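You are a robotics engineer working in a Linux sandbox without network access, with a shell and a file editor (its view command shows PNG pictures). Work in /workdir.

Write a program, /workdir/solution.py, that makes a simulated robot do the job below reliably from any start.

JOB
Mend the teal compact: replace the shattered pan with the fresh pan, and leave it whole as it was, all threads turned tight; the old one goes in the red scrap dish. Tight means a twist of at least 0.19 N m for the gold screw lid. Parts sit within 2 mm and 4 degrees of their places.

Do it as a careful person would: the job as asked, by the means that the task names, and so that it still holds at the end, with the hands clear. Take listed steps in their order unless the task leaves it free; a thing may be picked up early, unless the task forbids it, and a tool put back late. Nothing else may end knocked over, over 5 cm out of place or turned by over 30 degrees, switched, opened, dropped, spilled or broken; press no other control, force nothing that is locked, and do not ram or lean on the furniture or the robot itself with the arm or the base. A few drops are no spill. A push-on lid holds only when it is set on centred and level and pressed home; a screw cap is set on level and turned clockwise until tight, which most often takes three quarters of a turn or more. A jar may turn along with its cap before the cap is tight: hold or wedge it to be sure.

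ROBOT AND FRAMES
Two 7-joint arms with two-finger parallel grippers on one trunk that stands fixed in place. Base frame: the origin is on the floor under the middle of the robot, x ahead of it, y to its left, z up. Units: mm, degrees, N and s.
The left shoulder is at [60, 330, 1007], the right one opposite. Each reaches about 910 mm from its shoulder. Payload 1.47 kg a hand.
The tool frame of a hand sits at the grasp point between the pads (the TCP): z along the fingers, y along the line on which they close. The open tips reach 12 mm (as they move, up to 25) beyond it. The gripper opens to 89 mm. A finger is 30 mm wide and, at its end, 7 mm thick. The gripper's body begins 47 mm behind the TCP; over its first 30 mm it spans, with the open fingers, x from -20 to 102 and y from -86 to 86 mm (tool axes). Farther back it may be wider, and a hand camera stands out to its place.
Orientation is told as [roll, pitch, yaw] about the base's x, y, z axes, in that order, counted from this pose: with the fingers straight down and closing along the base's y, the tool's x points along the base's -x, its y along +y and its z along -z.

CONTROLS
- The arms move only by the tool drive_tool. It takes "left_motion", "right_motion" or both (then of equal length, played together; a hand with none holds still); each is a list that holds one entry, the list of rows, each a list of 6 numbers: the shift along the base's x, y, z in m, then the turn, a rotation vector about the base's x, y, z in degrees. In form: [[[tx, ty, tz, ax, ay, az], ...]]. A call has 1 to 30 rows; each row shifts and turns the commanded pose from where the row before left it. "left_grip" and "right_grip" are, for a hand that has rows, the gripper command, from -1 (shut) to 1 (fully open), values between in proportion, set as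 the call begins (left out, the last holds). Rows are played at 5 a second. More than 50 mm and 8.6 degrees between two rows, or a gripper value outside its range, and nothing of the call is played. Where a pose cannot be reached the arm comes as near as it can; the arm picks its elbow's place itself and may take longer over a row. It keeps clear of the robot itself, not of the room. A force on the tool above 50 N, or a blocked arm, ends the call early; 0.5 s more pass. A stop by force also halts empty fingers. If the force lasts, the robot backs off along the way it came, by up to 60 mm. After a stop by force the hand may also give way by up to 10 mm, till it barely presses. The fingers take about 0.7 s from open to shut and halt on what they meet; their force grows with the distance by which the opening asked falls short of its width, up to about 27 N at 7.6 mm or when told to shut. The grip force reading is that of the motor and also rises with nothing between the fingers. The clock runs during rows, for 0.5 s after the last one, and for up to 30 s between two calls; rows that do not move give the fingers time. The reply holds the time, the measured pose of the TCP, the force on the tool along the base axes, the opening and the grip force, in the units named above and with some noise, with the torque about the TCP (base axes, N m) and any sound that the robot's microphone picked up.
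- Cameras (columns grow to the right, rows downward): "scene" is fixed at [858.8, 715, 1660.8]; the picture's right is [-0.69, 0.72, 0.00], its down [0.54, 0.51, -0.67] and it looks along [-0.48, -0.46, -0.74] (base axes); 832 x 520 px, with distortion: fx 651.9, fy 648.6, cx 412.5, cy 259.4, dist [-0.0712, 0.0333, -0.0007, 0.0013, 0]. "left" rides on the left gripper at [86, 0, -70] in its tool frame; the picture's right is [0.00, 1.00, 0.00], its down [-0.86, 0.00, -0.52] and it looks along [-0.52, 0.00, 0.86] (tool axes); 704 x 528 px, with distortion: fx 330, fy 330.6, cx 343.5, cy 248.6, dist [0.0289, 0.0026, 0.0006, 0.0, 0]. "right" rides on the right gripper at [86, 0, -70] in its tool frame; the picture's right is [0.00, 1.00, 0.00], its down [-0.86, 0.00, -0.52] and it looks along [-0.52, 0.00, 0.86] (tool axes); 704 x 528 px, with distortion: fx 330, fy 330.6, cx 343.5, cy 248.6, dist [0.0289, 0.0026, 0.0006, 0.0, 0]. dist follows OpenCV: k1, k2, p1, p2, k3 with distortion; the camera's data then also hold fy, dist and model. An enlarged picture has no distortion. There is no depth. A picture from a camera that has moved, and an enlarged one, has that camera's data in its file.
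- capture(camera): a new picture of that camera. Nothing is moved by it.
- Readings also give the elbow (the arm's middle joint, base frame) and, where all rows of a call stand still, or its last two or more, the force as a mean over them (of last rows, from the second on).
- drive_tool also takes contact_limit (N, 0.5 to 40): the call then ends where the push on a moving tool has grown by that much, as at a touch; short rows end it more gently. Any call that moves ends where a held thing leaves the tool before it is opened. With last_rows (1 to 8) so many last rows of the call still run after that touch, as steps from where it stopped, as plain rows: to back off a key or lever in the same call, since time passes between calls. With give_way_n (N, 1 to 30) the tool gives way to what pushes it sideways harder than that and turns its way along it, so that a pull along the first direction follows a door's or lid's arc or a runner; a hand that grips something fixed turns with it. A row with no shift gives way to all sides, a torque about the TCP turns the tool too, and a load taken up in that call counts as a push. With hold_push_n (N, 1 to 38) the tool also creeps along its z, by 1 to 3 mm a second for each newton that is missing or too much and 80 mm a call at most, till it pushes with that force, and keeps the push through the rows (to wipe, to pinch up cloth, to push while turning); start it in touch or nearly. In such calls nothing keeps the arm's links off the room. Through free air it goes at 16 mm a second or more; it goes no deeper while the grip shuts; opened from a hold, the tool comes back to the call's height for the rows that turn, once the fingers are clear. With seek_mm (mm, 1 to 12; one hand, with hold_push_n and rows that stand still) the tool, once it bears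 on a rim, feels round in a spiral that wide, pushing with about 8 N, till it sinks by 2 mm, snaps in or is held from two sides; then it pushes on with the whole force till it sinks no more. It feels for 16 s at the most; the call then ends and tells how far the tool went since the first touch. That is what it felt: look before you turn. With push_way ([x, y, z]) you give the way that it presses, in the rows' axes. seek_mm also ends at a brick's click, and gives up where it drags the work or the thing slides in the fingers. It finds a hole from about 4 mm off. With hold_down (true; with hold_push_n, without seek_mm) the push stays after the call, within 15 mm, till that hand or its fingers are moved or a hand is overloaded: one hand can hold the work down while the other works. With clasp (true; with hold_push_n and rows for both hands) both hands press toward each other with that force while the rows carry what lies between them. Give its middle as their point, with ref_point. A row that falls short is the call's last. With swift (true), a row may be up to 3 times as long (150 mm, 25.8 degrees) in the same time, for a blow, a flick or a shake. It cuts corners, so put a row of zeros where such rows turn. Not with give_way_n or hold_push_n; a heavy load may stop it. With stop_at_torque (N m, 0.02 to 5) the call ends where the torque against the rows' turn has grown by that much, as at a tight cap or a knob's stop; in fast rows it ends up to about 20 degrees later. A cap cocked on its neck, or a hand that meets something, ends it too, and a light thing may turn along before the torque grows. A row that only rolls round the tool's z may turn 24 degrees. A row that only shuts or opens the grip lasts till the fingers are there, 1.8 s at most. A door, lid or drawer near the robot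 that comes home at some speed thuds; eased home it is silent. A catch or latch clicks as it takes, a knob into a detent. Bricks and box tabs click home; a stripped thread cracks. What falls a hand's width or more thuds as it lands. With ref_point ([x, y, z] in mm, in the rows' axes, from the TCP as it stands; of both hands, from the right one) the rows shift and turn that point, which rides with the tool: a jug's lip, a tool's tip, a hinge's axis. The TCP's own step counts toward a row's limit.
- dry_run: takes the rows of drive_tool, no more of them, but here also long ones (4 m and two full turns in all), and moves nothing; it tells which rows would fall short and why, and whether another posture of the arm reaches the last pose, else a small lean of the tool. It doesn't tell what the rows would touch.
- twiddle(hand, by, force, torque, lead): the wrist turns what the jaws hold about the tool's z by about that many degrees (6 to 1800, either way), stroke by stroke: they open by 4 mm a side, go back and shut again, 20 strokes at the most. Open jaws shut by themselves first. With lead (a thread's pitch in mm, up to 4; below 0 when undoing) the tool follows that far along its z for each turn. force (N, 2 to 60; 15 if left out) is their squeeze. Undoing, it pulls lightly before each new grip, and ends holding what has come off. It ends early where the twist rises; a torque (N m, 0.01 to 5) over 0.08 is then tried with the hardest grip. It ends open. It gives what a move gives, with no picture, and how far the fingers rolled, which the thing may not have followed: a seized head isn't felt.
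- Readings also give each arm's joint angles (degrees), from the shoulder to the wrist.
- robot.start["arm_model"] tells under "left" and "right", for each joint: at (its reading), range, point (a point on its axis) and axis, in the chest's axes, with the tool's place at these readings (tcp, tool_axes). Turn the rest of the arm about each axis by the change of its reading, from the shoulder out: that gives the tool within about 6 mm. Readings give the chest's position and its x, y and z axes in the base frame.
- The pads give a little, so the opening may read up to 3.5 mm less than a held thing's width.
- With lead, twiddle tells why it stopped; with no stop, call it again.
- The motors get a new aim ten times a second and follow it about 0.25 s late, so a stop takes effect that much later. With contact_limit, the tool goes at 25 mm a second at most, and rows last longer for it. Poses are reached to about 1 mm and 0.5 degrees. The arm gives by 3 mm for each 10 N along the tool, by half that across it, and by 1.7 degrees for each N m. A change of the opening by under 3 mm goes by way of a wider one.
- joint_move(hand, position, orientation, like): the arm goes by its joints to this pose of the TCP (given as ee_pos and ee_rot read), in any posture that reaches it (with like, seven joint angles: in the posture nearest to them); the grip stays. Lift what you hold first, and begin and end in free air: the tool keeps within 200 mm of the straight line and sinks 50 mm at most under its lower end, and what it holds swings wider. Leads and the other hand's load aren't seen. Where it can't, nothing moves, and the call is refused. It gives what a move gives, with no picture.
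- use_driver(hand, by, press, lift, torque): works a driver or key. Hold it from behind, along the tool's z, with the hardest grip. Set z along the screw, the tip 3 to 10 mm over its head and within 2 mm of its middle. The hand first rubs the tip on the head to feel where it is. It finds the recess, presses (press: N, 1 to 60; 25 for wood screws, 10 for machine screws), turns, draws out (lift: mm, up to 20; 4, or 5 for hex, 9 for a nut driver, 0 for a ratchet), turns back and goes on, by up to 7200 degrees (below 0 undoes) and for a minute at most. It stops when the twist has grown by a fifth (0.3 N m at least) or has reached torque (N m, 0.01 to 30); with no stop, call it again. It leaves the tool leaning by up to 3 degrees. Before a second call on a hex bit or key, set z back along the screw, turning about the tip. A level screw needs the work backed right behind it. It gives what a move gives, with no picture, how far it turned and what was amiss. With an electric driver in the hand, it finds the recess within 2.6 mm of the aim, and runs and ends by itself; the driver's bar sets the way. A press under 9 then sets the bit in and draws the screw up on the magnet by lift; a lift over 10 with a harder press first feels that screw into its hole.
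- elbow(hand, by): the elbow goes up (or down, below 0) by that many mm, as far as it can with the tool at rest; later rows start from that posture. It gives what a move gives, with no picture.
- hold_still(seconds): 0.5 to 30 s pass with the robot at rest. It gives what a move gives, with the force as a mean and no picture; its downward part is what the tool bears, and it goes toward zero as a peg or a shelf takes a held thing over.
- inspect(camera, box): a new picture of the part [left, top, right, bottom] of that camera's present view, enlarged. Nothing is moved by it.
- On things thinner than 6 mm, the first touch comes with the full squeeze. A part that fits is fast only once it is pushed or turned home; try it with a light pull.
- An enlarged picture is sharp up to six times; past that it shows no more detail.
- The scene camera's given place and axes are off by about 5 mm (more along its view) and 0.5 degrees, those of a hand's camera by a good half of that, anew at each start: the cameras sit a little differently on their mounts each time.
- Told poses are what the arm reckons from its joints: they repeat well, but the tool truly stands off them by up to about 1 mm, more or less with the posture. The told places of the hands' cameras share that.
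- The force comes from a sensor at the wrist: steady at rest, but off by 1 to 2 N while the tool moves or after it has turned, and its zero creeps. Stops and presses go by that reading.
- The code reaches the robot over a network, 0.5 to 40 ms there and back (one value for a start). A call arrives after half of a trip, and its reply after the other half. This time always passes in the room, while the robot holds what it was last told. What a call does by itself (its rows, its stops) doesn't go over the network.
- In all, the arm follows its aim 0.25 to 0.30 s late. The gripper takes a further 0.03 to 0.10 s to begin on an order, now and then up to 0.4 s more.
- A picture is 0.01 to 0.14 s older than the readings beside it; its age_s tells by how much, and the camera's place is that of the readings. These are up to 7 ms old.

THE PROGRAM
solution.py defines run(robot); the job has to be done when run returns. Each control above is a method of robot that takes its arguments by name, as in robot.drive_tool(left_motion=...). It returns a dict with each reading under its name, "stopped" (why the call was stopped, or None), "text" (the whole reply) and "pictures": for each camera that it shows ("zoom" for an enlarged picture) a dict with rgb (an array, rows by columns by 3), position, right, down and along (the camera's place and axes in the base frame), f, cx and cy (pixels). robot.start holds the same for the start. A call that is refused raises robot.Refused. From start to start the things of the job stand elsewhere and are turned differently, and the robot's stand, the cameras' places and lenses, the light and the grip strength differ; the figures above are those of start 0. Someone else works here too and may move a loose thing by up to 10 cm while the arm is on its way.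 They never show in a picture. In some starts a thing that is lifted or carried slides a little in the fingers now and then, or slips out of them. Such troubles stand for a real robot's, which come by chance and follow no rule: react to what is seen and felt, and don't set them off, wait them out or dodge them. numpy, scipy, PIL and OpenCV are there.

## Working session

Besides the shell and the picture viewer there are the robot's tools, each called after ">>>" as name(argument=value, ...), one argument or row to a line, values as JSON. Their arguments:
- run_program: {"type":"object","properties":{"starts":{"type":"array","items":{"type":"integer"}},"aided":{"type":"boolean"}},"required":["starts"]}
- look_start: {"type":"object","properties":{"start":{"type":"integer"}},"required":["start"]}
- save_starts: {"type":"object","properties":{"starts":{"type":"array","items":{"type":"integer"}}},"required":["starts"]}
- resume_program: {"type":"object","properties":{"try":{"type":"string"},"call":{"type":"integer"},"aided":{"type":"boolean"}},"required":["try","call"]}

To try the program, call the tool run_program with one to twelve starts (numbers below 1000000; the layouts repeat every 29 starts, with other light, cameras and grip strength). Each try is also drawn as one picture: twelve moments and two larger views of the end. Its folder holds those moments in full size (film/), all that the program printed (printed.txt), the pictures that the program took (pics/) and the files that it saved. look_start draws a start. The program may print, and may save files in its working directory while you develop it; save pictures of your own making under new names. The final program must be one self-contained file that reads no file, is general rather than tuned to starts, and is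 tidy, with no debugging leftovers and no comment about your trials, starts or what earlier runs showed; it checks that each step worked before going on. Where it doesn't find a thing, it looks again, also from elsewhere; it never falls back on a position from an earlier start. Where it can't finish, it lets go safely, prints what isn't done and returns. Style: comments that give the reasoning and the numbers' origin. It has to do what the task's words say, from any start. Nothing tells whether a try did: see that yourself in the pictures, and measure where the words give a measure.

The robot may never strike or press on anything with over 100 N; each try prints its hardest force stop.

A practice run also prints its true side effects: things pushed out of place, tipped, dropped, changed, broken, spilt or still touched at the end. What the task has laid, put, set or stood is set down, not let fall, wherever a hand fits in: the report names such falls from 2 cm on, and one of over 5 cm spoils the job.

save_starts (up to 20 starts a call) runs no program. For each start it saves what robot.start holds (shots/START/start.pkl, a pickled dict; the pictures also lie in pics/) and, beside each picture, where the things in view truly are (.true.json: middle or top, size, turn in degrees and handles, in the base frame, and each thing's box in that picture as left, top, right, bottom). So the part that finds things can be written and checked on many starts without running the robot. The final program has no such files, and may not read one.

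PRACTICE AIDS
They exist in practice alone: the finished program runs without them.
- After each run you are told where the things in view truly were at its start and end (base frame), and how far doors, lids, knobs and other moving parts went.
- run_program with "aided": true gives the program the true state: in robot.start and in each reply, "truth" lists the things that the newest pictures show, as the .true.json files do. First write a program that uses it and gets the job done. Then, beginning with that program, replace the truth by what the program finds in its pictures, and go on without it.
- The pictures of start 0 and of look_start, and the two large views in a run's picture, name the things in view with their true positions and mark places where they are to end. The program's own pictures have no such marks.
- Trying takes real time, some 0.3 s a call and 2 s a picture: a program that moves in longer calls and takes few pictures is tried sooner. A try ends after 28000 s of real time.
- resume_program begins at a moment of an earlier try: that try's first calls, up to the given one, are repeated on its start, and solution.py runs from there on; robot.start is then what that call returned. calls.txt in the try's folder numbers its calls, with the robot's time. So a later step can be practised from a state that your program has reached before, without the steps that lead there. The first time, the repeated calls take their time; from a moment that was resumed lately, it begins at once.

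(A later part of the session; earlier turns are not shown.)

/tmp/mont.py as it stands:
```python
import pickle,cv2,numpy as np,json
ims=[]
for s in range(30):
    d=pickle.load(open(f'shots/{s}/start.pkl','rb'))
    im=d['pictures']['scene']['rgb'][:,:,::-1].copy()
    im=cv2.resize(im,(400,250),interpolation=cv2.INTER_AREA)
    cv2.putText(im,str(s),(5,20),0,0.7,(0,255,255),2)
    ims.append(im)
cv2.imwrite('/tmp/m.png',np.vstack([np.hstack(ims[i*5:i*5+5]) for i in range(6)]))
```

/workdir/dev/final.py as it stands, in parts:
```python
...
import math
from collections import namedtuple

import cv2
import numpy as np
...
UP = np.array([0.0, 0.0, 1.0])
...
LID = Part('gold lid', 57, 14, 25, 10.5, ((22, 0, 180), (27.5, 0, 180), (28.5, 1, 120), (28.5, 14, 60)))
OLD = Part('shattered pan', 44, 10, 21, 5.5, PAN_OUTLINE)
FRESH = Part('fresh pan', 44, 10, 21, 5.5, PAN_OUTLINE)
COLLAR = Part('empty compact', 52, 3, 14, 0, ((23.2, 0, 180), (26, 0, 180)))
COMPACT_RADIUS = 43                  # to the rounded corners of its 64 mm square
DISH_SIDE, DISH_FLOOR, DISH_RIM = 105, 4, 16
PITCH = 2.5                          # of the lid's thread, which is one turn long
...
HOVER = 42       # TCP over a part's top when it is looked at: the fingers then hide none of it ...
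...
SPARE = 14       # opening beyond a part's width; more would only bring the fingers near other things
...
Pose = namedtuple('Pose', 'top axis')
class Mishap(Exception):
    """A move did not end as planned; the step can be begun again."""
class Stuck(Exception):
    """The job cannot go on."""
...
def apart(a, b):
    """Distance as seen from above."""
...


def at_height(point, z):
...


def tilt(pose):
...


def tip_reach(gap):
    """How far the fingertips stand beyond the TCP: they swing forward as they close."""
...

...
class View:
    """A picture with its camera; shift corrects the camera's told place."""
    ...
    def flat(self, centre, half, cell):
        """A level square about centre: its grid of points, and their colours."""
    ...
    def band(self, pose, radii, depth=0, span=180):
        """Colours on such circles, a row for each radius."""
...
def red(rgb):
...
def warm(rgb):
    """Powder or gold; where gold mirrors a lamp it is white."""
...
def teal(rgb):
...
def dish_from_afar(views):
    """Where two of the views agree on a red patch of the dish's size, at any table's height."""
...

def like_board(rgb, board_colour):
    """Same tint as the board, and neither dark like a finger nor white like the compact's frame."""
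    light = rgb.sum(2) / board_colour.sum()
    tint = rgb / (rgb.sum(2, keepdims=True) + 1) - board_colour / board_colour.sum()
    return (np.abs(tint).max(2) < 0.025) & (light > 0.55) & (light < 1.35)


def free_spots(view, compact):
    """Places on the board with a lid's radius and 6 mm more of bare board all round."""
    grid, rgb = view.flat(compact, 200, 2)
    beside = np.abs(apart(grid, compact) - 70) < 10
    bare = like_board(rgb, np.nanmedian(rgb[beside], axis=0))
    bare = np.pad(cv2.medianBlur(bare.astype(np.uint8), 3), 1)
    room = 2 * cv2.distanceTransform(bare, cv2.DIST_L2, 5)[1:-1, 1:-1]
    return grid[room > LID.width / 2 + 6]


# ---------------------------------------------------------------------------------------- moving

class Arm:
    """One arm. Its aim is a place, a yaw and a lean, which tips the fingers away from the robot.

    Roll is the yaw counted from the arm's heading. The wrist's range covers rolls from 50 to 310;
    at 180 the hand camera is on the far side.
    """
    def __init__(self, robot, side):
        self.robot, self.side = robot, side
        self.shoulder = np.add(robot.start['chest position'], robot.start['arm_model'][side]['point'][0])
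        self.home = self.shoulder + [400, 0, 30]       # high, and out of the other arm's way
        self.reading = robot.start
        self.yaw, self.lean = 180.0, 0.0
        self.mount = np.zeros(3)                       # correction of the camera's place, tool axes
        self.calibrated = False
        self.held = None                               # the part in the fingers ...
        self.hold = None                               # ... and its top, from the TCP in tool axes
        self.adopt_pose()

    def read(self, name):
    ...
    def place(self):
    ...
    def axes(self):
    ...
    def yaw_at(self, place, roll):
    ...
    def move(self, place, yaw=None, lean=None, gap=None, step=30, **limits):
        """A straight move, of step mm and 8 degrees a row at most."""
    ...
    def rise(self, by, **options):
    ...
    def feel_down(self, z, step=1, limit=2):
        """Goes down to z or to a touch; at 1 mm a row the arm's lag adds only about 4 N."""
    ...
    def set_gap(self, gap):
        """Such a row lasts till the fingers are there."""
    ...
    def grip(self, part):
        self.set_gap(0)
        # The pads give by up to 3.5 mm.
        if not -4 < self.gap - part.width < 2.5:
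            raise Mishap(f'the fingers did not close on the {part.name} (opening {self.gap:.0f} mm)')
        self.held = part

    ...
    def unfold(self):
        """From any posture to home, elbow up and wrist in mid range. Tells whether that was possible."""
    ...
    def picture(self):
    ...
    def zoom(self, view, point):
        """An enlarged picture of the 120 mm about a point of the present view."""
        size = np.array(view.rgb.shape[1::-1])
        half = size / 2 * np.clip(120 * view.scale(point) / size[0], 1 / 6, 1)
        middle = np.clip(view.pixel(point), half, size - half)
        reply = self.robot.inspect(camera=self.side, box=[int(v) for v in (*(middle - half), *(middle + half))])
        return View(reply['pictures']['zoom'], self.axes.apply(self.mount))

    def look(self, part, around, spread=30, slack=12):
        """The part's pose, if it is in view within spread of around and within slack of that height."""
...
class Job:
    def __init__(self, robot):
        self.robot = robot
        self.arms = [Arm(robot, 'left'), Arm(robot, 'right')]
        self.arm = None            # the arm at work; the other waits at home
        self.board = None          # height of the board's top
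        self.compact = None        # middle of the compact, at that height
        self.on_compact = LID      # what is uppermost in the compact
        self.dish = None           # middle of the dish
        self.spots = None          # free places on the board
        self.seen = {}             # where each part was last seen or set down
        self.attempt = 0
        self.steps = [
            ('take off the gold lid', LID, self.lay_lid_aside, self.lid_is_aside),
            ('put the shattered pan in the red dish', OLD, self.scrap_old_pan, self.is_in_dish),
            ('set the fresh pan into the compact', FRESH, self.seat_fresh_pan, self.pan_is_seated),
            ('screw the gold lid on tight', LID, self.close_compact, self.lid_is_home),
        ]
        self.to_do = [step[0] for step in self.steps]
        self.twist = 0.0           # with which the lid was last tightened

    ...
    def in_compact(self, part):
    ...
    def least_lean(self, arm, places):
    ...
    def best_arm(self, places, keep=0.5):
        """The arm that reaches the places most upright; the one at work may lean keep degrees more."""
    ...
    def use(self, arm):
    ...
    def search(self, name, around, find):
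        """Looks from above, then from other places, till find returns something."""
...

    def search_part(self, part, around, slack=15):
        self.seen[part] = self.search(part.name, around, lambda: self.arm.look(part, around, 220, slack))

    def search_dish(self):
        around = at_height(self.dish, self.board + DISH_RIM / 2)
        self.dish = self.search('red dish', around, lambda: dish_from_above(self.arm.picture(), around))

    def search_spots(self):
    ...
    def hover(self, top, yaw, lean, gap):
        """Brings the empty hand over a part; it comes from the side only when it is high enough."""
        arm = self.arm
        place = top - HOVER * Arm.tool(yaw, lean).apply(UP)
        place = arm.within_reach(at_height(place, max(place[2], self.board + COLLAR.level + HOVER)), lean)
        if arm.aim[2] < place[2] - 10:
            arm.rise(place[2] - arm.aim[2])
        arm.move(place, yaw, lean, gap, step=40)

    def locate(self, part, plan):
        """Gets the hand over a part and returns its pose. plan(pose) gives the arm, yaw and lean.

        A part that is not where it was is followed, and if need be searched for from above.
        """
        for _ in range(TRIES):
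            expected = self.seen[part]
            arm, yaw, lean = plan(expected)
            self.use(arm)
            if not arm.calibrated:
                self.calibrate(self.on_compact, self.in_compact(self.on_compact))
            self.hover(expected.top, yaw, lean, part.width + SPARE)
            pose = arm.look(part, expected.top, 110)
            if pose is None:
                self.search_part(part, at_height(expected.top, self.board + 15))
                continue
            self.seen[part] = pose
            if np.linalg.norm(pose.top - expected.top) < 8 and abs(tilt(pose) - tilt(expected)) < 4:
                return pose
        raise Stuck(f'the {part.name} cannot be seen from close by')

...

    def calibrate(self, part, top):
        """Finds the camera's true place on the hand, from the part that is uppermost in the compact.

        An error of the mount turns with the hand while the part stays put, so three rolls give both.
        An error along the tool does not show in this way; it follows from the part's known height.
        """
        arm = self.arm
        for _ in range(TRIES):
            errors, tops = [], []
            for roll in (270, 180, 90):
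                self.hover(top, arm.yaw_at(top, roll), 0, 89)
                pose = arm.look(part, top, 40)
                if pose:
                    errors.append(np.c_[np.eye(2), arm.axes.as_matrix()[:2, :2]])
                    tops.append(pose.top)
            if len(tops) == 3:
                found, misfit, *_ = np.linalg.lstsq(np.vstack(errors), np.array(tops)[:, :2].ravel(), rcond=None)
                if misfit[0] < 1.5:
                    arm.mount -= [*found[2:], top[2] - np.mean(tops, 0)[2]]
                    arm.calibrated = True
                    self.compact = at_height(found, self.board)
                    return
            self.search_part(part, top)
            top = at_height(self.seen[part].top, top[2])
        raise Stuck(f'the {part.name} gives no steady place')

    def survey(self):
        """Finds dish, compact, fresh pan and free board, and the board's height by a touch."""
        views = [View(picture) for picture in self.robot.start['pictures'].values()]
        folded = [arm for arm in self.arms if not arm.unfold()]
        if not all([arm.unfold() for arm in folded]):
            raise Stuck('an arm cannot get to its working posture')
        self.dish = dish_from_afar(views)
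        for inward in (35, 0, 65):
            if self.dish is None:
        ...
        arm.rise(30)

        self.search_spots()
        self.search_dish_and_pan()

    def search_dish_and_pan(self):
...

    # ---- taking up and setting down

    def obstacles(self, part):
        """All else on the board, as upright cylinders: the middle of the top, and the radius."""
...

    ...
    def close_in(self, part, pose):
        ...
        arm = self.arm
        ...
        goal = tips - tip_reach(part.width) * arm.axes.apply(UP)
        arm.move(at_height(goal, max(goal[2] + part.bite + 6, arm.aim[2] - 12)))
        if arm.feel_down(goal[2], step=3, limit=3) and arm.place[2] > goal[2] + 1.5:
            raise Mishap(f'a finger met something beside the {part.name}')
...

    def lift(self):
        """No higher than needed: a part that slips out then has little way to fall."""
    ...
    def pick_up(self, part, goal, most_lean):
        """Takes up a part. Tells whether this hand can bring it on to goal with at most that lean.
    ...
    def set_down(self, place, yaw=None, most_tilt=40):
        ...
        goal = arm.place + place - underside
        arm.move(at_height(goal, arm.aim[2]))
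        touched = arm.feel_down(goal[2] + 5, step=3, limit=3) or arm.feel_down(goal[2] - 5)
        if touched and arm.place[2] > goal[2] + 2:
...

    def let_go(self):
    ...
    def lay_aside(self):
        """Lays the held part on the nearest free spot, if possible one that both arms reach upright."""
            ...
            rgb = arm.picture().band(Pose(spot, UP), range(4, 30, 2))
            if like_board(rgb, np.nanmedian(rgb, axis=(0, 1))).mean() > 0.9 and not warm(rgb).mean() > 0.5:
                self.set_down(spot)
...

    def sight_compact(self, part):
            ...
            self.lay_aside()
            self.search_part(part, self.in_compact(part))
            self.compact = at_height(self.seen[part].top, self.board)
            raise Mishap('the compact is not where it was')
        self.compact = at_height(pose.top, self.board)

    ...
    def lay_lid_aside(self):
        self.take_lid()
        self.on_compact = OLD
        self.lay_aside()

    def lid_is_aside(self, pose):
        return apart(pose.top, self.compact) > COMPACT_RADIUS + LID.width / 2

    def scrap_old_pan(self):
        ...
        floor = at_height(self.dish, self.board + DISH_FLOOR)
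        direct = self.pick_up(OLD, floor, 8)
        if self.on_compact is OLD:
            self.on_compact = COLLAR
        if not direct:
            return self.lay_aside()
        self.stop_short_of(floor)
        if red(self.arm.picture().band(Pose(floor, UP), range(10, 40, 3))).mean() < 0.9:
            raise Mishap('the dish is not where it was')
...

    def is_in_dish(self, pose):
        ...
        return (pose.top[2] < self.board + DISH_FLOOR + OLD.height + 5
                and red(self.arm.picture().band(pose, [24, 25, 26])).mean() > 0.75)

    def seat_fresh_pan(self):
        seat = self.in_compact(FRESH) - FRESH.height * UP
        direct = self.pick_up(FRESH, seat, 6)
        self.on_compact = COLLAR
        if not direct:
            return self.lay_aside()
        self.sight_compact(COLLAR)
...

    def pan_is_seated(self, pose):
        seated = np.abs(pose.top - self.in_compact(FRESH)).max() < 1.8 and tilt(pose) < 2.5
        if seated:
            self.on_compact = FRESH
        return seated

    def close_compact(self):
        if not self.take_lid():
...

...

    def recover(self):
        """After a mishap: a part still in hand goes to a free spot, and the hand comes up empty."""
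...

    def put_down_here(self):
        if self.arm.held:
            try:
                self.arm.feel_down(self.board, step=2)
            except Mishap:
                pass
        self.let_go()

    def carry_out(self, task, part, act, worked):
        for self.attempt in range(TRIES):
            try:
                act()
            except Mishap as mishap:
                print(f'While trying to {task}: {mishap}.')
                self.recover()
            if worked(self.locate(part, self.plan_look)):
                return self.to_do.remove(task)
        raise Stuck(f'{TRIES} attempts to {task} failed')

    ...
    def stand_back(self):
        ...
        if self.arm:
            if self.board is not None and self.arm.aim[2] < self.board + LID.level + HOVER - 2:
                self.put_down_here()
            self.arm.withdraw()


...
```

```bash
cd /workdir && python3 - <<'E'
s=open('dev/final.py').read()
def rep(a,b,n=1):
    global s
    assert s.count(a)>=1,a
    if n==1: assert s.count(a)==1,a
    s=s.replace(a,b)
def between(a,b,new):
    global s
    i=s.index(a); j=s.index(b,i); s=s[:i]+new+s[j:]
between("def like_board","# ---------------------------------------------------------------------------------------- moving",'''def free_spots(view, compact):
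    """Places with a lid's radius and 6 mm more of bare board all round.

    Bare board has the tint that prevails beside the compact, and is neither dark like a finger nor
    white like the compact's frame.
    """
    grid, rgb = view.flat(compact, 200, 2)
    board = np.nanmedian(rgb[np.abs(apart(grid, compact) - 70) < 10], axis=0)
    light = rgb.sum(2) / board.sum()
    tint = rgb / (rgb.sum(2, keepdims=True) + 1) - board / board.sum()
    bare = (np.abs(tint).max(2) < 0.025) & (light > 0.55) & (light < 1.35)
    bare = np.pad(cv2.medianBlur(bare.astype(np.uint8), 3), 1)
    room = 2 * cv2.distanceTransform(bare, cv2.DIST_L2, 5)[1:-1, 1:-1]
    return grid[room > LID.width / 2 + 6]


''')
rep('''        if not -4 < self.gap - part.width < 2.5:
            raise Mishap(f'the fingers did not close on the {part.name} (opening {self.gap:.0f} mm)')
''','''        gap = self.gap
        if not -4 < gap - part.width < 2.5:
            self.set_gap(max(gap + 4, part.width + SPARE))
            raise Mishap(f'the fingers did not close on the {part.name} (opening {gap:.0f} mm)')
''')
rep('''        self.hold = None                               # ... and its top, from the TCP in tool axes
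''','''        self.hold = None                               # ... and its top, from the TCP in tool axes
        self.close_up = None                           # the last enlarged picture
''')
rep('''        return View(reply['pictures']['zoom'], self.axes.apply(self.mount))
''','''        self.close_up = View(reply['pictures']['zoom'], self.axes.apply(self.mount))
        return self.close_up
''')
rep("        self.on_compact = LID      # what is uppermost in the compact\n","")
between("    def search_part(","    def search_dish(",'''    def search_part(self, part, around):
        self.seen[part] = self.search(part.name, around, lambda: self.arm.look(part, around, 220, 15))

    def spot_compact(self, parts, spread, slack):
        """The compact is known by whichever of the parts is uppermost in it, with teal round about."""
        for part in parts:
            pose = self.arm.look(part, self.in_compact(part), spread, slack)
            if pose and teal(self.arm.close_up.band(pose, [30, 33, 36], part.level - BODY, 90)).mean() > 0.2:
                return part, pose
        return None

    def search_compact(self):
        _, pose = self.search('teal compact', self.compact, lambda: self.spot_compact(STACK, 220, 12))
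        self.compact = at_height(pose.top, self.board)

''')
rep("COMPACT_RADIUS = 43                  # to the rounded corners of its 64 mm square\n","""STACK = (LID, OLD, FRESH, COLLAR)    # what can be uppermost in the compact
BODY, COMPACT_RADIUS = 11, 43        # the teal body: its height, and out to the corners of its 64 mm square
""")
rep("self.calibrate(self.on_compact, self.in_compact(self.on_compact))","self.calibrate()")
between("    def calibrate(","    def survey(",'''    def calibrate(self):
        """Finds the camera's true place on the hand by looking at the compact.

        An error of the mount turns with the hand while the compact stays put, so three rolls give
        both, and a check. An error along the tool does not show so; it follows from the known height.
        """
        arm = self.arm
        for _ in range(3):
            parts, terms, tops = STACK, [], []
            for roll in (270, 180, 90):
                self.hover(self.in_compact(LID), arm.yaw_at(self.compact, roll), 0, 89)
                found = self.spot_compact(parts, 40, 15)
                if not found:
                    break
                parts = [found[0]]
                terms.append(np.c_[np.eye(2), arm.axes.as_matrix()[:2, :2]])
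                tops.append(found[1].top)
            else:
                tops = np.array(tops)
                (x, y, *error), misfit, *_ = np.linalg.lstsq(np.vstack(terms), tops[:, :2].ravel(), rcond=None)
                if misfit[0] < 1.5:
                    arm.mount -= [*error, self.in_compact(parts[0])[2] - tops[:, 2].mean()]
                    arm.calibrated = True
                    self.compact = np.array([x, y, self.board])
                    return
            self.search_compact()
        raise Stuck('the compact gives no steady place')

''')
between("    def survey(","    # ---- taking up",'''    def find_bench(self):
        """Unfolds the arms and finds the dish, whose red shows from afar; it stands on the board."""
        views = [View(picture) for picture in self.robot.start['pictures'].values()]
        folded = [arm for arm in self.arms if not arm.unfold()]
        if not all([arm.unfold() for arm in folded]):          # the other arm may have been in the way
            raise Stuck('an arm cannot get to its working posture')
        for inward in (None, 35, 0, 65):
            if inward is not None:
                for arm in self.arms:
                    arm.move(arm.home, 180 - inward * np.sign(arm.shoulder[1]), 35)
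                views = [View(self.robot.capture(camera=name)['pictures'][name])
                         for name in ('scene', 'left', 'right')]
                for arm in self.arms:
                    arm.move(arm.home, 180, 0)
            self.dish = dish_from_afar(views)
            if self.dish is not None:
                return
        raise Stuck('the red dish is not to be seen')

    def feel_height(self):
        """A touch on the lid gives the board's height, and with it the camera's height on the hand.

        Opened by 43 mm, the 7 mm fingertips come down on the metal ring and not on the window.
        """
        arm = self.arm
        expected = self.in_compact(LID) + tip_reach(43) * UP
        arm.move(expected + 16 * UP, gap=43)
        if not arm.feel_down(expected[2] - 15):
            raise Stuck('the lid is not felt where it is seen')
        error = arm.place[2] - expected[2]
        arm.mount[2] -= error
        self.board += error
        self.compact = at_height(self.compact, self.board)
        arm.rise(25)

    def survey(self):
        """Finds all that the job needs before anything is taken apart."""
        self.find_bench()
        # So far the height is good to about 20 mm, and the compact is only known to be near the dish.
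        self.compact = self.dish - DISH_RIM / 2 * UP
        _, lid = self.search('teal compact', self.compact, lambda: self.spot_compact([LID], 250, 30))
        self.compact = lid.top - LID.level * UP
        self.board = self.compact[2]
        self.use(self.best_arm([lid.top]))
        if self.least_lean(self.arm, [lid.top]):
            raise Stuck('the compact is too far off for an upright hand')
        self.calibrate()
        self.feel_height()
        self.seen = {part: Pose(self.in_compact(part), UP) for part in (LID, OLD)}
        self.search_spots()
        self.search_part(FRESH, self.compact + 15 * UP)

''')
rep("        arm.move(at_height(goal, max(goal[2] + part.bite + 6, arm.aim[2] - 12)))\n","        arm.move(at_height(goal, arm.aim[2]))\n")
rep("if like_board(rgb, np.nanmedian(rgb, axis=(0, 1))).mean() > 0.9 and not warm(rgb).mean() > 0.5:","if (red(rgb) | warm(rgb)).mean() < 0.05:           # nothing has been put there meanwhile")
rep('''            self.search_part(part, self.in_compact(part))
            self.compact = at_height(self.seen[part].top, self.board)
''','''            self.search_compact()
''')
rep("        self.on_compact = OLD\n","")
rep("        return apart(pose.top, self.compact) > COMPACT_RADIUS + LID.width / 2\n","        return all(apart(pose.top, top) > radius + LID.width / 2 for top, radius in self.obstacles(LID))\n")
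rep('''        direct = self.pick_up(OLD, floor, 8)
        if self.on_compact is OLD:
            self.on_compact = COLLAR
        if not direct:
''','''        if not self.pick_up(OLD, floor, 8):
''')
rep("range(10, 40, 3))).mean() < 0.9","range(10, 40, 3))).mean() < 0.85")
rep("red(self.arm.picture().band(pose, [24, 25, 26]))","red(self.arm.close_up.band(pose, [24, 25, 26]))")
rep('''        direct = self.pick_up(FRESH, seat, 6)
        self.on_compact = COLLAR
        if not direct:
''','''        if not self.pick_up(FRESH, seat, 6):
''')
between("    def pan_is_seated","    def close_compact",'''    def pan_is_seated(self, pose):
        """With one side on the collar it would be 1.5 mm too high and tilted by 4 degrees."""
        return (abs(pose.top[2] - self.in_compact(FRESH)[2]) < 1.4 and tilt(pose) < 2.5
                and apart(pose.top, self.compact) < 4)

''')
between("    def recover(","    def carry_out",'''    def put_down_here(self):
        """The last resort for a part in hand: straight down to a touch, so that it does not fall."""
        with suppress(Mishap):
            self.arm.feel_down(self.board, step=2)
        self.let_go()

    def recover(self):
        """After a mishap, a part that is still in hand goes to a free spot."""
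        try:
            if self.arm.held:
                self.lift()
                self.lay_aside()
        except Mishap:
            if self.arm.held:
                self.put_down_here()

''')
rep("from collections import namedtuple\n","from collections import namedtuple\nfrom contextlib import suppress\n")
rep('''            if self.board is not None and self.arm.aim[2] < self.board + LID.level + HOVER - 2:
                self.put_down_here()
''','''            if self.arm.held:
                self.put_down_here()
''')
rep("        if arm.aim[2] < place[2] - 10:\n","        if arm.aim[2] < place[2] - 5:\n")
open('dev/final.py','w').write(s)
E
cat > dev/harness.py <<'E'


# ======================= development harness (never part of the final program) =======================
import builtins, zlib, traceback
np.set_printoptions(suppress=True, precision=1, linewidth=200)
_LOG = []; _T = {}
_NM = {LID.name: ('gold screw lid', 7), OLD.name: ('shattered pan', 5), FRESH.name: ('fresh pan', 5), COLLAR.name: ('teal compact', 7)}
_KEEP = [v[0] for v in _NM.values()] + ['red scrap dish', 'small work board']
def log(*a): _LOG.append(' '.join(map(str, a)))
def print(*a): log('PRINT', *a); builtins.print(*a)
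class _Proxy:
    def __init__(s, robot): s.r = robot; s.start = robot.start; s.Refused = robot.Refused; s.n = 0; s.note(robot.start)
    def note(s, r):
        ch = []
        for t in r.get('truth', []):
            if t['name'] in _KEEP:
                o = _T.get(t['name'])
                if o is None or o['centre'] != t['centre'] or o['tilt'] != t['tilt']: ch.append(f"{t['name'].split()[-2][:5]} {t['centre']} y{t['yaw']} t{t['tilt']}")
                _T[t['name']] = t
        return ch
    def __getattr__(s, name):
        def call(**kw):
            s.n += 1
            r = getattr(s.r, name)(**kw); ch = s.note(r)
            side = kw.get('hand') or next((k.split('_')[0] for k in kw if k.endswith('_motion')), None)
            if side:
                f = [x.name for x in traceback.extract_stack()[-7:-1] if x.name not in ('follow', 'move', 'run', '_run', 'do', 'carry_out', 'w')]
                log(s.n, side[0], '/'.join(f[-3:]), r['time_s'], r[side + '_ee_pos'], r[side + '_ee_rot'], 'F', r[side + '_ft_force'], 'T', r[side + '_torque'][2], 'gap', r[side + '_finger_gap'], ch or '', (r['stopped'] or '')[:150])
            elif ch: log(s.n, name, ch)
            return r
        return call
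_look = Arm.look; _measure = measure; _fit = fit_outline; _Q = []
def fit_outline(view, part, pose, windows):
    q, p = _fit(view, part, pose, windows)
    if windows[0] < 1: _Q.append(q)
    return q, p
def w(self, part, around, spread=30, slack=12):
    _Q.clear(); p = _look(self, part, around, spread, slack); t = _T.get(_NM[part.name][0])
    e = None if p is None or t is None else p.top - np.array(t['centre']) - [0, 0, _NM[part.name][1]]
    log('  LOOK', self.side[0], part.name, None if p is None else f'{p.top} tilt {tilt(p):.1f}', 'err', e, 'q %.2f' % max(_Q[-3:] or [0]), 'fits', len(_Q) // 3, 'mount', self.mount)
    return p
Arm.look = w
_run = run
def run(robot):
    p = _Proxy(robot)
    key = zlib.crc32(repr(robot.start['left_ee_pos']).encode())
    if 'inject' in globals(): inject(p, key)
    try: _run(p)
    finally: open('log.txt', 'w').write('\n'.join(_LOG) + '\n')
E
cat > dev/build.sh <<'E'
#!/bin/sh
# build.sh [faultfile]: dev build with harness
cd /workdir; cat dev/final.py dev/harness.py $1 > solution.py; python3 -c "import solution"
E
chmod +x dev/build.sh; dev/build.sh
```

```text
(no output)
```

>>> run_program(
  starts=[2],
  aided=true,
)

```text
start 2: the program ran to its end; ended at 148 s after 147 calls; force stops 0; side effects: none; picture: runs/015_start2/film.png
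truly, at the start (base frame, mm): fresh pan middle [628.0, 65.0, 780.0], turned -90.0 degrees; gold screw lid middle [628.0, -50.0, 786.0], turned -90.0 degrees; shattered pan middle [628.0, -50.0, 784.0], turned -90.0 degrees; scrap dish top [616.0, -175.0, 772.0], turned -90.0 degrees; red scrap dish middle [616.0, -175.0, 776.0], turned -90.0 degrees; small work board middle [588.0, -50.0, 767.0], turned -90.0 degrees; teal compact middle [628.0, -50.0, 775.0], turned -90.0 degrees
truly, at the end (base frame, mm): fresh pan middle [579.0, -67.0, 779.0], turned -82.0 degrees; gold screw lid middle [564.0, 15.0, 775.0], turned -11.0 degrees; shattered pan middle [589.0, -151.0, 777.0], turned -90.0 degrees; scrap dish top [616.0, -175.0, 772.0], turned -90.0 degrees; red scrap dish middle [616.0, -175.0, 776.0], turned -90.0 degrees; small work board middle [588.0, -50.0, 767.0], turned -90.0 degrees; teal compact middle [628.0, -51.0, 775.0], turned -90.0 degrees
truly, parts that move: palette lid turns from 0 (shut) to 180 (open) degrees: 180 at the start, 180 to 180 on the way, 180 at the end
While trying to put the shattered pan in the red dish: the shattered pan left the fingers.
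While trying to set the fresh pan into the compact: the fresh pan did not come to rest at the expected height.
Stopped: the fresh pan cannot be seen from close by. Not done: set the fresh pan into the compact; screw the gold lid on tight.
```

```bash
cd /workdir && cut -c1-230 runs/015_start2/log.txt
```

```text
1 l survey/find_bench/unfold 3.5 [460.6, 330.2, 1037.2] [0.2, -0.1, -179.9] F [-1.5, -5.5, 4.8] T 0.01 gap 89.0  
2 r survey/find_bench/unfold 7.0 [459.8, -330.1, 1036.2] [0.0, -0.1, -180.0] F [0.4, -0.2, 0.3] T 0.0 gap 89.0  
3 r survey/search/overlook 12.9 [547.0, -180.2, 977.8] [-0.1, 12.0, 179.9] F [-0.1, -0.1, -0.1] T -0.01 gap 89.0  
  LOOK r gold lid [626.9 -46.3 787.3] tilt 0.4 err [-1.1  3.7 -5.7] q 0.82 fits 1 mount [0. 0. 0.]
6 r survey/calibrate/hover 17.6 [626.2, -46.7, 831.3] [0.0, 0.1, -63.3] F [0.2, 0.0, -0.1] T 0.0 gap 89.0  
  LOOK r gold lid [626.7 -54.5 787.1] tilt 0.2 err [-1.3 -4.5 -5.9] q 0.77 fits 1 mount [0. 0. 0.]
9 r survey/calibrate/hover 21.5 [626.6, -47.4, 831.2] [-0.3, 0.1, -153.7] F [0.0, -0.5, 0.4] T -0.02 gap 89.0  
  LOOK r gold lid [624.4 -48.2 787.3] tilt 0.3 err [-3.6  1.8 -5.7] q 0.84 fits 1 mount [0. 0. 0.]
12 r survey/calibrate/hover 24.7 [627.0, -46.7, 830.7] [0.1, 0.0, 116.6] F [-0.2, -0.1, 0.1] T -0.01 gap 89.0  
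  LOOK r gold lid [629.1 -46.1 787.1] tilt 0.4 err [ 1.1  3.9 -5.9] q 0.84 fits 1 mount [0. 0. 0.]
15 r survey/feel_height 26.2 [627.1, -50.3, 828.5] [0.0, 0.0, 116.7] F [0.4, -0.2, 0.3] T -0.01 gap 43.2  
16 r survey/feel_height/feel_down 29.6 [628.1, -50.1, 816.6] [0.0, 0.0, 116.7] F [-0.2, 0.0, 0.2] T 0.01 gap 43.2  stopped in row 14 (right hand): the force on the tool changed by as much as was asked; the commanded pose now lies 
17 r survey/feel_height/rise 30.5 [627.3, -50.5, 841.6] [0.0, 0.0, 116.7] F [-0.3, -0.1, -0.2] T 0.01 gap 43.2  
18 r search_spots/search/overlook 33.0 [557.1, -50.1, 982.5] [0.0, 12.0, 179.8] F [-0.4, 0.2, -0.1] T -0.01 gap 89.0  
20 r search_part/search/overlook 33.9 [557.1, -50.5, 997.5] [0.0, 12.0, 179.7] F [-0.1, 0.3, -0.1] T -0.01 gap 89.0  
  LOOK r fresh pan [628.6  65.6 786.1] tilt 0.9 err [0.6 0.6 1.1] q 0.90 fits 8 mount [ 3.   3.1 -5.6]
24 r unscrew/locate/hover 38.0 [629.1, -50.5, 834.9] [0.0, 0.0, 96.1] F [0.1, 0.3, 0.4] T 0.01 gap 70.7  
  LOOK r gold lid [627.8 -49.7 793.2] tilt 0.4 err [-0.2  0.3  0.2] q 0.80 fits 1 mount [ 3.   3.1 -5.6]
27 r take_lid/unscrew/close_in 39.0 [627.9, -50.4, 834.5] [0.0, 0.0, 96.3] F [-0.3, -0.1, -0.2] T 0.0 gap 70.7  
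28 r unscrew/close_in/feel_down 41.8 [627.4, -50.0, 804.0] [0.1, 0.0, 96.3] F [0.1, 0.4, 0.1] T 0.0 gap 70.7  
29 r close_in/grip/set_gap 43.3 [627.5, -50.0, 804.0] [0.0, 0.1, 96.3] F [0.0, 0.0, -0.2] T 0.0 gap 56.3  
30 r take_lid/unscrew/rise 44.1 [627.5, -50.0, 803.9] [0.0, 0.1, 96.3] F [-0.5, -0.4, 2.0] T 0.0 gap 56.3  
31 r take_lid/unscrew/turn 48.5 [627.4, -49.6, 805.5] [0.0, 0.0, -43.8] F [-0.2, 0.2, 2.8] T -0.03 gap 56.3 ['screw [628.0, -50.0, 787.0] y129.0 t0'] 
32 r regrip/release/set_gap 49.4 [627.5, -49.7, 804.3] [0.0, 0.0, -43.8] F [0.1, 0.2, 0.0] T 0.0 gap 70.4  
33 r take_lid/unscrew/regrip 50.2 [627.8, -49.7, 804.6] [0.0, 0.0, -43.8] F [0.2, 0.1, -0.2] T 0.0 gap 70.4  
34 r unscrew/regrip/turn 53.0 [627.5, -50.5, 805.3] [0.0, 0.0, 95.8] F [-0.1, 0.1, 0.1] T 0.0 gap 70.4  
35 r regrip/grip/set_gap 54.5 [627.8, -50.4, 805.5] [0.0, 0.0, 96.0] F [-0.2, -0.1, 2.2] T 0.0 gap 56.3  
36 r take_lid/unscrew/rise 55.2 [627.9, -50.3, 805.5] [0.0, -0.1, 96.0] F [-0.8, -0.1, 3.7] T 0.01 gap 56.3  
37 r take_lid/unscrew/turn 59.6 [627.6, -49.4, 806.4] [0.0, 0.1, -43.6] F [0.1, 0.0, 3.4] T -0.01 gap 56.3 ['screw [628.0, -50.0, 788.0] y-11.0 t0'] 
38 r unscrew/lift/rise 60.8 [628.3, -49.9, 819.5] [0.0, 0.1, -43.8] F [0.1, 0.0, -0.1] T -0.01 gap 56.3 ['screw [629.0, -51.0, 801.0] y-11.0 t0'] 
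40 inspect ['screw [628.0, -51.0, 801.0] y-11.0 t0']
41 r lay_aside/stop_short_of/carry 61.8 [607.4, -25.7, 819.8] [0.0, 0.0, -43.8] F [0.0, -0.4, -0.3] T 0.0 gap 56.3 ['screw [608.0, -26.0, 802.0] y-11.0 t0'] 
43 r lay_aside/set_down/carry 63.0 [564.5, 15.3, 820.0] [0.0, 0.0, -43.8] F [0.5, -0.3, -0.1] T 0.0 gap 56.3 ['screw [565.0, 15.0, 802.0] y-11.0 t0'] 
44 capture ['screw [565.0, 14.0, 802.0] y-11.0 t0']
45 inspect ['screw [565.0, 15.0, 801.0] y-11.0 t0']
  LOOK r gold lid [565.1  15.  808.8] tilt 0.2 err [ 0.1 -0.   0.8] q 0.81 fits 1 mount [ 3.   3.1 -5.6]
46 r lay_lid_aside/lay_aside/set_down 64.0 [563.5, 15.9, 819.7] [0.0, 0.1, -43.8] F [0.0, -0.3, 0.0] T 0.0 gap 56.3 ['screw [564.0, 15.0, 801.0] y-11.0 t0'] 
47 r lay_aside/set_down/feel_down 66.0 [562.7, 15.6, 799.2] [0.0, 0.1, -43.8] F [0.1, 0.1, -0.1] T -0.01 gap 56.3 ['screw [563.0, 15.0, 781.0] y-11.0 t0'] 
48 r lay_aside/set_down/feel_down 68.4 [563.2, 16.0, 793.0] [0.0, 0.1, -43.8] F [0.1, 0.1, 0.4] T 0.0 gap 56.3 ['screw [564.0, 15.0, 775.0] y-11.0 t0'] stopped in row 10 (right hand): the force on the tool changed by as much as wa
49 r let_go/release/set_gap 69.4 [563.2, 16.0, 792.9] [0.0, 0.1, -43.8] F [0.0, 0.0, 0.0] T 0.0 gap 70.4  
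50 r lay_aside/let_go/rise 70.2 [563.4, 15.8, 818.5] [0.1, 0.1, -43.8] F [-0.1, -0.3, -0.2] T 0.0 gap 70.4  
51 r locate/hover/rise 70.9 [563.2, 15.8, 824.0] [0.0, 0.1, -43.8] F [0.0, 0.0, 0.0] T -0.01 gap 70.4  
52 r locate/hover 71.7 [564.4, 16.1, 823.8] [0.0, 0.1, -43.8] F [-0.2, 0.1, 0.1] T 0.0 gap 70.4  
  LOOK r gold lid [563.9  15.4 781.6] tilt 0.3 err [-0.1  0.4 -0.4] q 0.85 fits 1 mount [ 3.   3.1 -5.6]
55 r search_dish/search/overlook 76.2 [547.3, -180.8, 991.1] [-0.3, 12.1, 179.8] F [-0.3, -0.4, -0.2] T -0.01 gap 89.0  
57 r pick_up/locate/hover 78.0 [629.3, -50.4, 832.2] [0.0, 0.0, -153.8] F [0.2, 0.1, 0.9] T 0.0 gap 57.9  
  LOOK r shattered pan [633.1 -48.2 792.6] tilt 9.0 err [5.1 1.8 3.6] q 0.56 fits 2 mount [ 3.   3.1 -5.6]
60 r pick_up/locate/hover 79.5 [633.9, -48.6, 834.8] [-0.1, 0.1, -168.9] F [0.1, 0.0, -0.3] T -0.01 gap 57.9  
  LOOK r shattered pan [627.  -51.2 787.5] tilt 1.2 err [-1.  -1.2 -1.5] q 0.64 fits 1 mount [ 3.   3.1 -5.6]
63 r pick_up/locate/hover 80.9 [628.1, -52.0, 830.0] [0.0, 0.1, -154.0] F [-0.1, 0.1, 0.3] T -0.01 gap 57.9  
  LOOK r shattered pan [626.9 -50.7 787.2] tilt 1.5 err [-1.1 -0.7 -1.8] q 0.68 fits 1 mount [ 3.   3.1 -5.6]
66 r scrap_old_pan/pick_up/close_in 82.0 [626.9, -51.0, 829.6] [-0.1, 0.1, -154.1] F [0.2, -0.1, -0.2] T 0.0 gap 57.9  
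67 r pick_up/close_in/feel_down 84.4 [626.9, -50.6, 805.0] [-0.1, 0.0, -154.1] F [-0.4, 0.1, 0.0] T 0.0 gap 57.9  
68 r close_in/grip/set_gap 86.1 [627.4, -50.7, 805.8] [-0.1, 0.2, -154.0] F [0.1, 0.3, -0.1] T 0.0 gap 43.5 ['shatt [628.0, -51.0, 784.0] y-90.0 t0'] 
69 r pick_up/lift/rise 87.3 [627.1, -51.5, 822.6] [-0.1, 0.2, -154.1] F [0.0, -0.3, -0.2] T -0.01 gap 43.5 ['shatt [628.0, -51.0, 801.0] y-90.0 t0', 'teal [628.0, -51.0, 775.0] y-90.0 t0'] 
70 r scrap_old_pan/stop_short_of/carry 89.4 [582.6, -160.2, 822.3] [0.1, 0.1, -154.2] F [0.5, -1.1, -0.1] T -0.01 gap 0.0 ['shatt [589.0, -151.0, 777.0] y-90.0 t0'] stopped in row 8 (right hand): the held thing left the tool; the 
PRINT While trying to put the shattered pan in the red dish: the shattered pan left the fingers.
71 r locate/hover 90.7 [581.7, -158.0, 823.7] [0.1, 0.1, -154.1] F [-0.4, 0.1, -0.3] T 0.0 gap 58.2  
  LOOK r shattered pan [ 589.1 -151.6  782.5] tilt 0.6 err [ 0.1 -0.6  0.5] q 0.82 fits 1 mount [ 3.   3.1 -5.6]
74 r locate/hover 91.8 [588.3, -149.4, 824.3] [0.1, 0.1, -154.1] F [-0.1, 0.2, -0.2] T 0.0 gap 58.2  
  LOOK r shattered pan [ 589.  -151.7  782.5] tilt 0.5 err [ 0.  -0.7  0.5] q 0.79 fits 1 mount [ 3.   3.1 -5.6]
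77 r pick_up/locate/hover 94.1 [628.2, 68.1, 828.5] [-0.1, -0.1, -144.9] F [-0.2, -0.1, -0.8] T 0.0 gap 58.2  
  LOOK r fresh pan [628.3  64.6 785.6] tilt 0.3 err [ 0.3 -0.4  0.6] q 0.89 fits 1 mount [ 3.   3.1 -5.6]
80 r seat_fresh_pan/pick_up/close_in 95.2 [627.9, 67.2, 828.3] [-0.2, 0.0, -145.0] F [0.1, -0.4, 0.0] T 0.0 gap 58.2  
81 r pick_up/close_in/feel_down 97.6 [627.3, 67.6, 803.8] [-0.2, -0.1, -145.0] F [-0.1, -0.1, -0.2] T 0.01 gap 58.2  
82 r close_in/grip/set_gap 99.1 [627.3, 67.6, 804.0] [-0.1, 0.0, -145.0] F [-0.1, 0.0, 0.2] T 0.0 gap 44.2 ['fresh [627.0, 67.0, 780.0] y-90.0 t1'] 
83 r pick_up/lift/rise 100.5 [627.6, 66.9, 822.9] [-0.1, 0.0, -145.0] F [0.0, 0.0, -0.1] T -0.01 gap 44.2 ['fresh [627.0, 66.0, 799.0] y-90.0 t1'] 
84 r sight_compact/stop_short_of/carry 102.6 [577.6, -81.2, 822.0] [-0.1, 0.0, -144.9] F [0.2, -0.1, -0.1] T -0.01 gap 43.5 ['fresh [577.0, -82.0, 798.0] y-85.0 t0'] 
  LOOK r empty compact [628.2 -51.1 781.9] tilt 0.3 err [ 0.2 -0.1 -0.1] q 0.85 fits 1 mount [ 3.   3.1 -5.6]
87 r seat_fresh_pan/set_down/carry 104.2 [627.1, -45.4, 822.6] [-0.1, 0.0, -145.0] F [0.0, -0.1, 0.6] T 0.0 gap 43.5 ['fresh [626.0, -46.0, 799.0] y-85.0 t0'] 
88 capture ['fresh [626.0, -46.0, 798.0] y-85.0 t0']
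89 inspect ['fresh [626.0, -47.0, 798.0] y-85.0 t0']
  LOOK r fresh pan [626.5 -47.  803.1] tilt 0.4 err [0.5 0.  0.1] q 0.77 fits 1 mount [ 3.   3.1 -5.6]
90 r seat_fresh_pan/set_down 105.1 [628.7, -47.3, 821.6] [-0.1, -0.1, -145.0] F [0.1, -0.3, -0.2] T 0.01 gap 43.5 ['fresh [628.0, -48.0, 798.0] y-85.0 t0'] 
91 r seat_fresh_pan/set_down/feel_down 106.3 [628.7, -47.2, 813.1] [-0.1, -0.1, -145.0] F [0.0, -0.1, -0.2] T -0.01 gap 43.5 ['fresh [628.0, -48.0, 789.0] y-85.0 t0'] 
92 r seat_fresh_pan/set_down/feel_down 107.6 [628.8, -47.0, 810.8] [-0.1, 0.0, -145.0] F [0.3, -0.1, 0.2] T 0.0 gap 43.5 ['fresh [628.0, -48.0, 787.0] y-85.0 t0'] stopped in row 4 (right hand): the force on the tool changed by as 
93 r seat_fresh_pan/set_down/feel_down 108.8 [629.0, -46.8, 810.8] [-0.1, 0.0, -145.0] F [0.1, 0.1, 0.2] T 0.0 gap 43.5 ['teal [628.0, -50.0, 775.0] y-90.0 t0'] stopped in row 4 (right hand): the force on the tool changed by as mu
PRINT While trying to set the fresh pan into the compact: the fresh pan did not come to rest at the expected height.
94 r recover/lift/rise 110.0 [628.6, -46.9, 823.4] [-0.1, 0.0, -145.0] F [-0.2, 0.2, -0.3] T 0.0 gap 43.5 ['fresh [628.0, -48.0, 799.0] y-85.0 t0', 'teal [628.0, -51.0, 775.0] y-90.0 t0'] 
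95 r lay_aside/stop_short_of/carry 111.6 [561.0, -73.5, 823.1] [-0.1, -0.1, -145.1] F [-1.0, -0.4, -0.9] T 0.0 gap 0.0 ['fresh [579.0, -67.0, 779.0] y-82.0 t17'] stopped in row 6 (right hand): the held thing left the tool; the com
96 r locate/hover 112.9 [562.5, -72.2, 824.9] [0.0, 0.1, -145.0] F [-0.1, -0.1, -0.1] T 0.0 gap 58.2  
  LOOK r fresh pan None err None q 0.43 fits 28 mount [ 3.   3.1 -5.6]
102 r search_part/search/overlook 116.7 [492.3, -73.0, 998.0] [0.1, 12.3, -180.0] F [0.7, -0.8, -0.2] T 0.0 gap 89.0  
  LOOK r fresh pan [579.  -66.7 785. ] tilt 2.4 err [0.  0.3 1. ] q 0.65 fits 1 mount [ 3.   3.1 -5.6]
105 r locate/hover 119.2 [571.9, -65.0, 827.2] [0.2, 12.2, -179.9] F [0.5, 0.1, 0.2] T 0.0 gap 57.9  
  LOOK r fresh pan None err None q 0.47 fits 28 mount [ 3.   3.1 -5.6]
111 r search_part/search/overlook 122.5 [510.3, -65.4, 998.5] [0.1, 12.3, -179.9] F [-0.2, -0.3, -0.7] T 0.0 gap 89.0  
  LOOK r fresh pan [578.7 -66.7 772.7] tilt 5.4 err [ -0.3   0.3 -11.3] q 0.59 fits 1 mount [ 3.   3.1 -5.6]
114 r locate/hover 124.9 [572.0, -64.3, 825.0] [0.1, 12.2, -179.9] F [0.1, 0.3, -0.1] T 0.0 gap 57.9  
  LOOK r fresh pan None err None q 0.49 fits 28 mount [ 3.   3.1 -5.6]
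120 r search_part/search/overlook 128.4 [509.5, -64.9, 999.0] [0.1, 12.3, -179.9] F [0.2, 0.3, -0.3] T -0.01 gap 89.0  
  LOOK r fresh pan [578.7 -66.5 772.8] tilt 5.1 err [ -0.3   0.5 -11.2] q 0.58 fits 1 mount [ 3.   3.1 -5.6]
123 r locate/hover 131.0 [571.0, -65.7, 824.1] [0.2, 12.2, -179.9] F [-0.1, 0.0, -0.2] T -0.01 gap 57.9  
  LOOK r fresh pan None err None q 0.50 fits 28 mount [ 3.   3.1 -5.6]
129 r search_part/search/overlook 134.6 [509.7, -65.5, 999.2] [0.1, 12.3, -179.9] F [0.1, -0.1, -0.3] T 0.0 gap 89.0  
  LOOK r fresh pan [578.6 -66.6 772.2] tilt 3.6 err [ -0.4   0.4 -11.8] q 0.59 fits 1 mount [ 3.   3.1 -5.6]
132 r locate/hover 137.1 [571.0, -64.0, 825.4] [0.1, 12.2, -179.9] F [0.3, 0.7, -0.1] T -0.02 gap 57.9  
  LOOK r fresh pan None err None q 0.49 fits 28 mount [ 3.   3.1 -5.6]
138 r search_part/search/overlook 140.5 [508.7, -65.4, 998.8] [0.1, 12.3, -179.9] F [0.4, 0.1, -0.2] T 0.0 gap 89.0  
  LOOK r fresh pan [578.6 -66.4 772.4] tilt 3.2 err [ -0.4   0.6 -11.6] q 0.59 fits 1 mount [ 3.   3.1 -5.6]
141 r locate/hover 143.0 [570.9, -64.9, 825.2] [0.1, 12.2, -179.9] F [-0.4, 0.7, -0.1] T -0.02 gap 57.9  
  LOOK r fresh pan [577.9 -67.4 784.6] tilt 17.1 err [-1.1 -0.4  0.6] q 0.87 fits 19 mount [ 3.   3.1 -5.6]
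PRINT Stopped: the fresh pan cannot be seen from close by. Not done: set the fresh pan into the compact; screw the gold lid on tight.
146 r stand_back/withdraw 145.5 [570.3, -65.9, 874.9] [0.1, 12.2, -179.9] F [-0.3, 0.1, -0.3] T 0.0 gap 57.9  
147 r stand_back/withdraw 147.8 [460.6, -329.5, 1038.6] [0.1, 0.5, -179.8] F [0.1, 0.2, -0.1] T 0.0 gap 57.9  
```

```bash
cd /workdir && grep -h -o "stopped.*" runs/015_start2/log.txt | sort | uniq -c; sed -n '16p;70p' runs/015_start2/calls.txt | cut -c1-400; ls runs/015_start2/pics | grep png | sed -n '20,45p' | tr '\n' ' '; cat runs/015_start2/pics/059_zoom.json;  python3 dev/mont.py /tmp/a.png 3 0.8 1 runs/015_start2/pics/{059,062,073,098,104,107}_zoom.png
```

```text
      1 stopped in row 10 (right hand): the force on the tool changed by as much as was asked; the commanded pose now lies on the row's line, as far along as 
      1 stopped in row 14 (right hand): the force on the tool changed by as much as was asked; the commanded pose now lies on the row's line, as far along as 
      2 stopped in row 4 (right hand): the force on the tool changed by as much as was asked; the commanded pose now lies on the row's line, as far along as t
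      1 stopped in row 6 (right hand): the held thing left the tool; the commanded pose is now the measured one
      1 stopped in row 8 (right hand): the held thing left the tool; the commanded pose is now the measured one
16 29.6 s drive_tool
70 89.4 s drive_tool
051_right.png 053_right.png 054_zoom.png 064_right.png 065_zoom.png 067_right.png 070_right.png 071_zoom.png 073_right.png 074_zoom.png 076_right.png 077_zoom.png 086_right.png 087_zoom.png 089_right.png 090_zoom.png 092_right.png 093_zoom.png 100_right.png 101_zoom.png 104_right.png 105_zoom.png 114_right.png 115_zoom.png 116_zoom.png 117_zoom.png cat: runs/015_start2/pics/059_zoom.json: No such file or directory
[ WARN:0@0.018] global loadsave.cpp:275 findDecoder imread_('runs/015_start2/pics/059_zoom.png'): can't open/read file: check file path/integrity
Traceback (most recent call last):
  File "/workdir/dev/mont.py", line 7, in <module>
    if rot: im=im[::-1,::-1].copy()
               ~~^^^^^^^^^^^
TypeError: 'NoneType' object is not subscriptable
```

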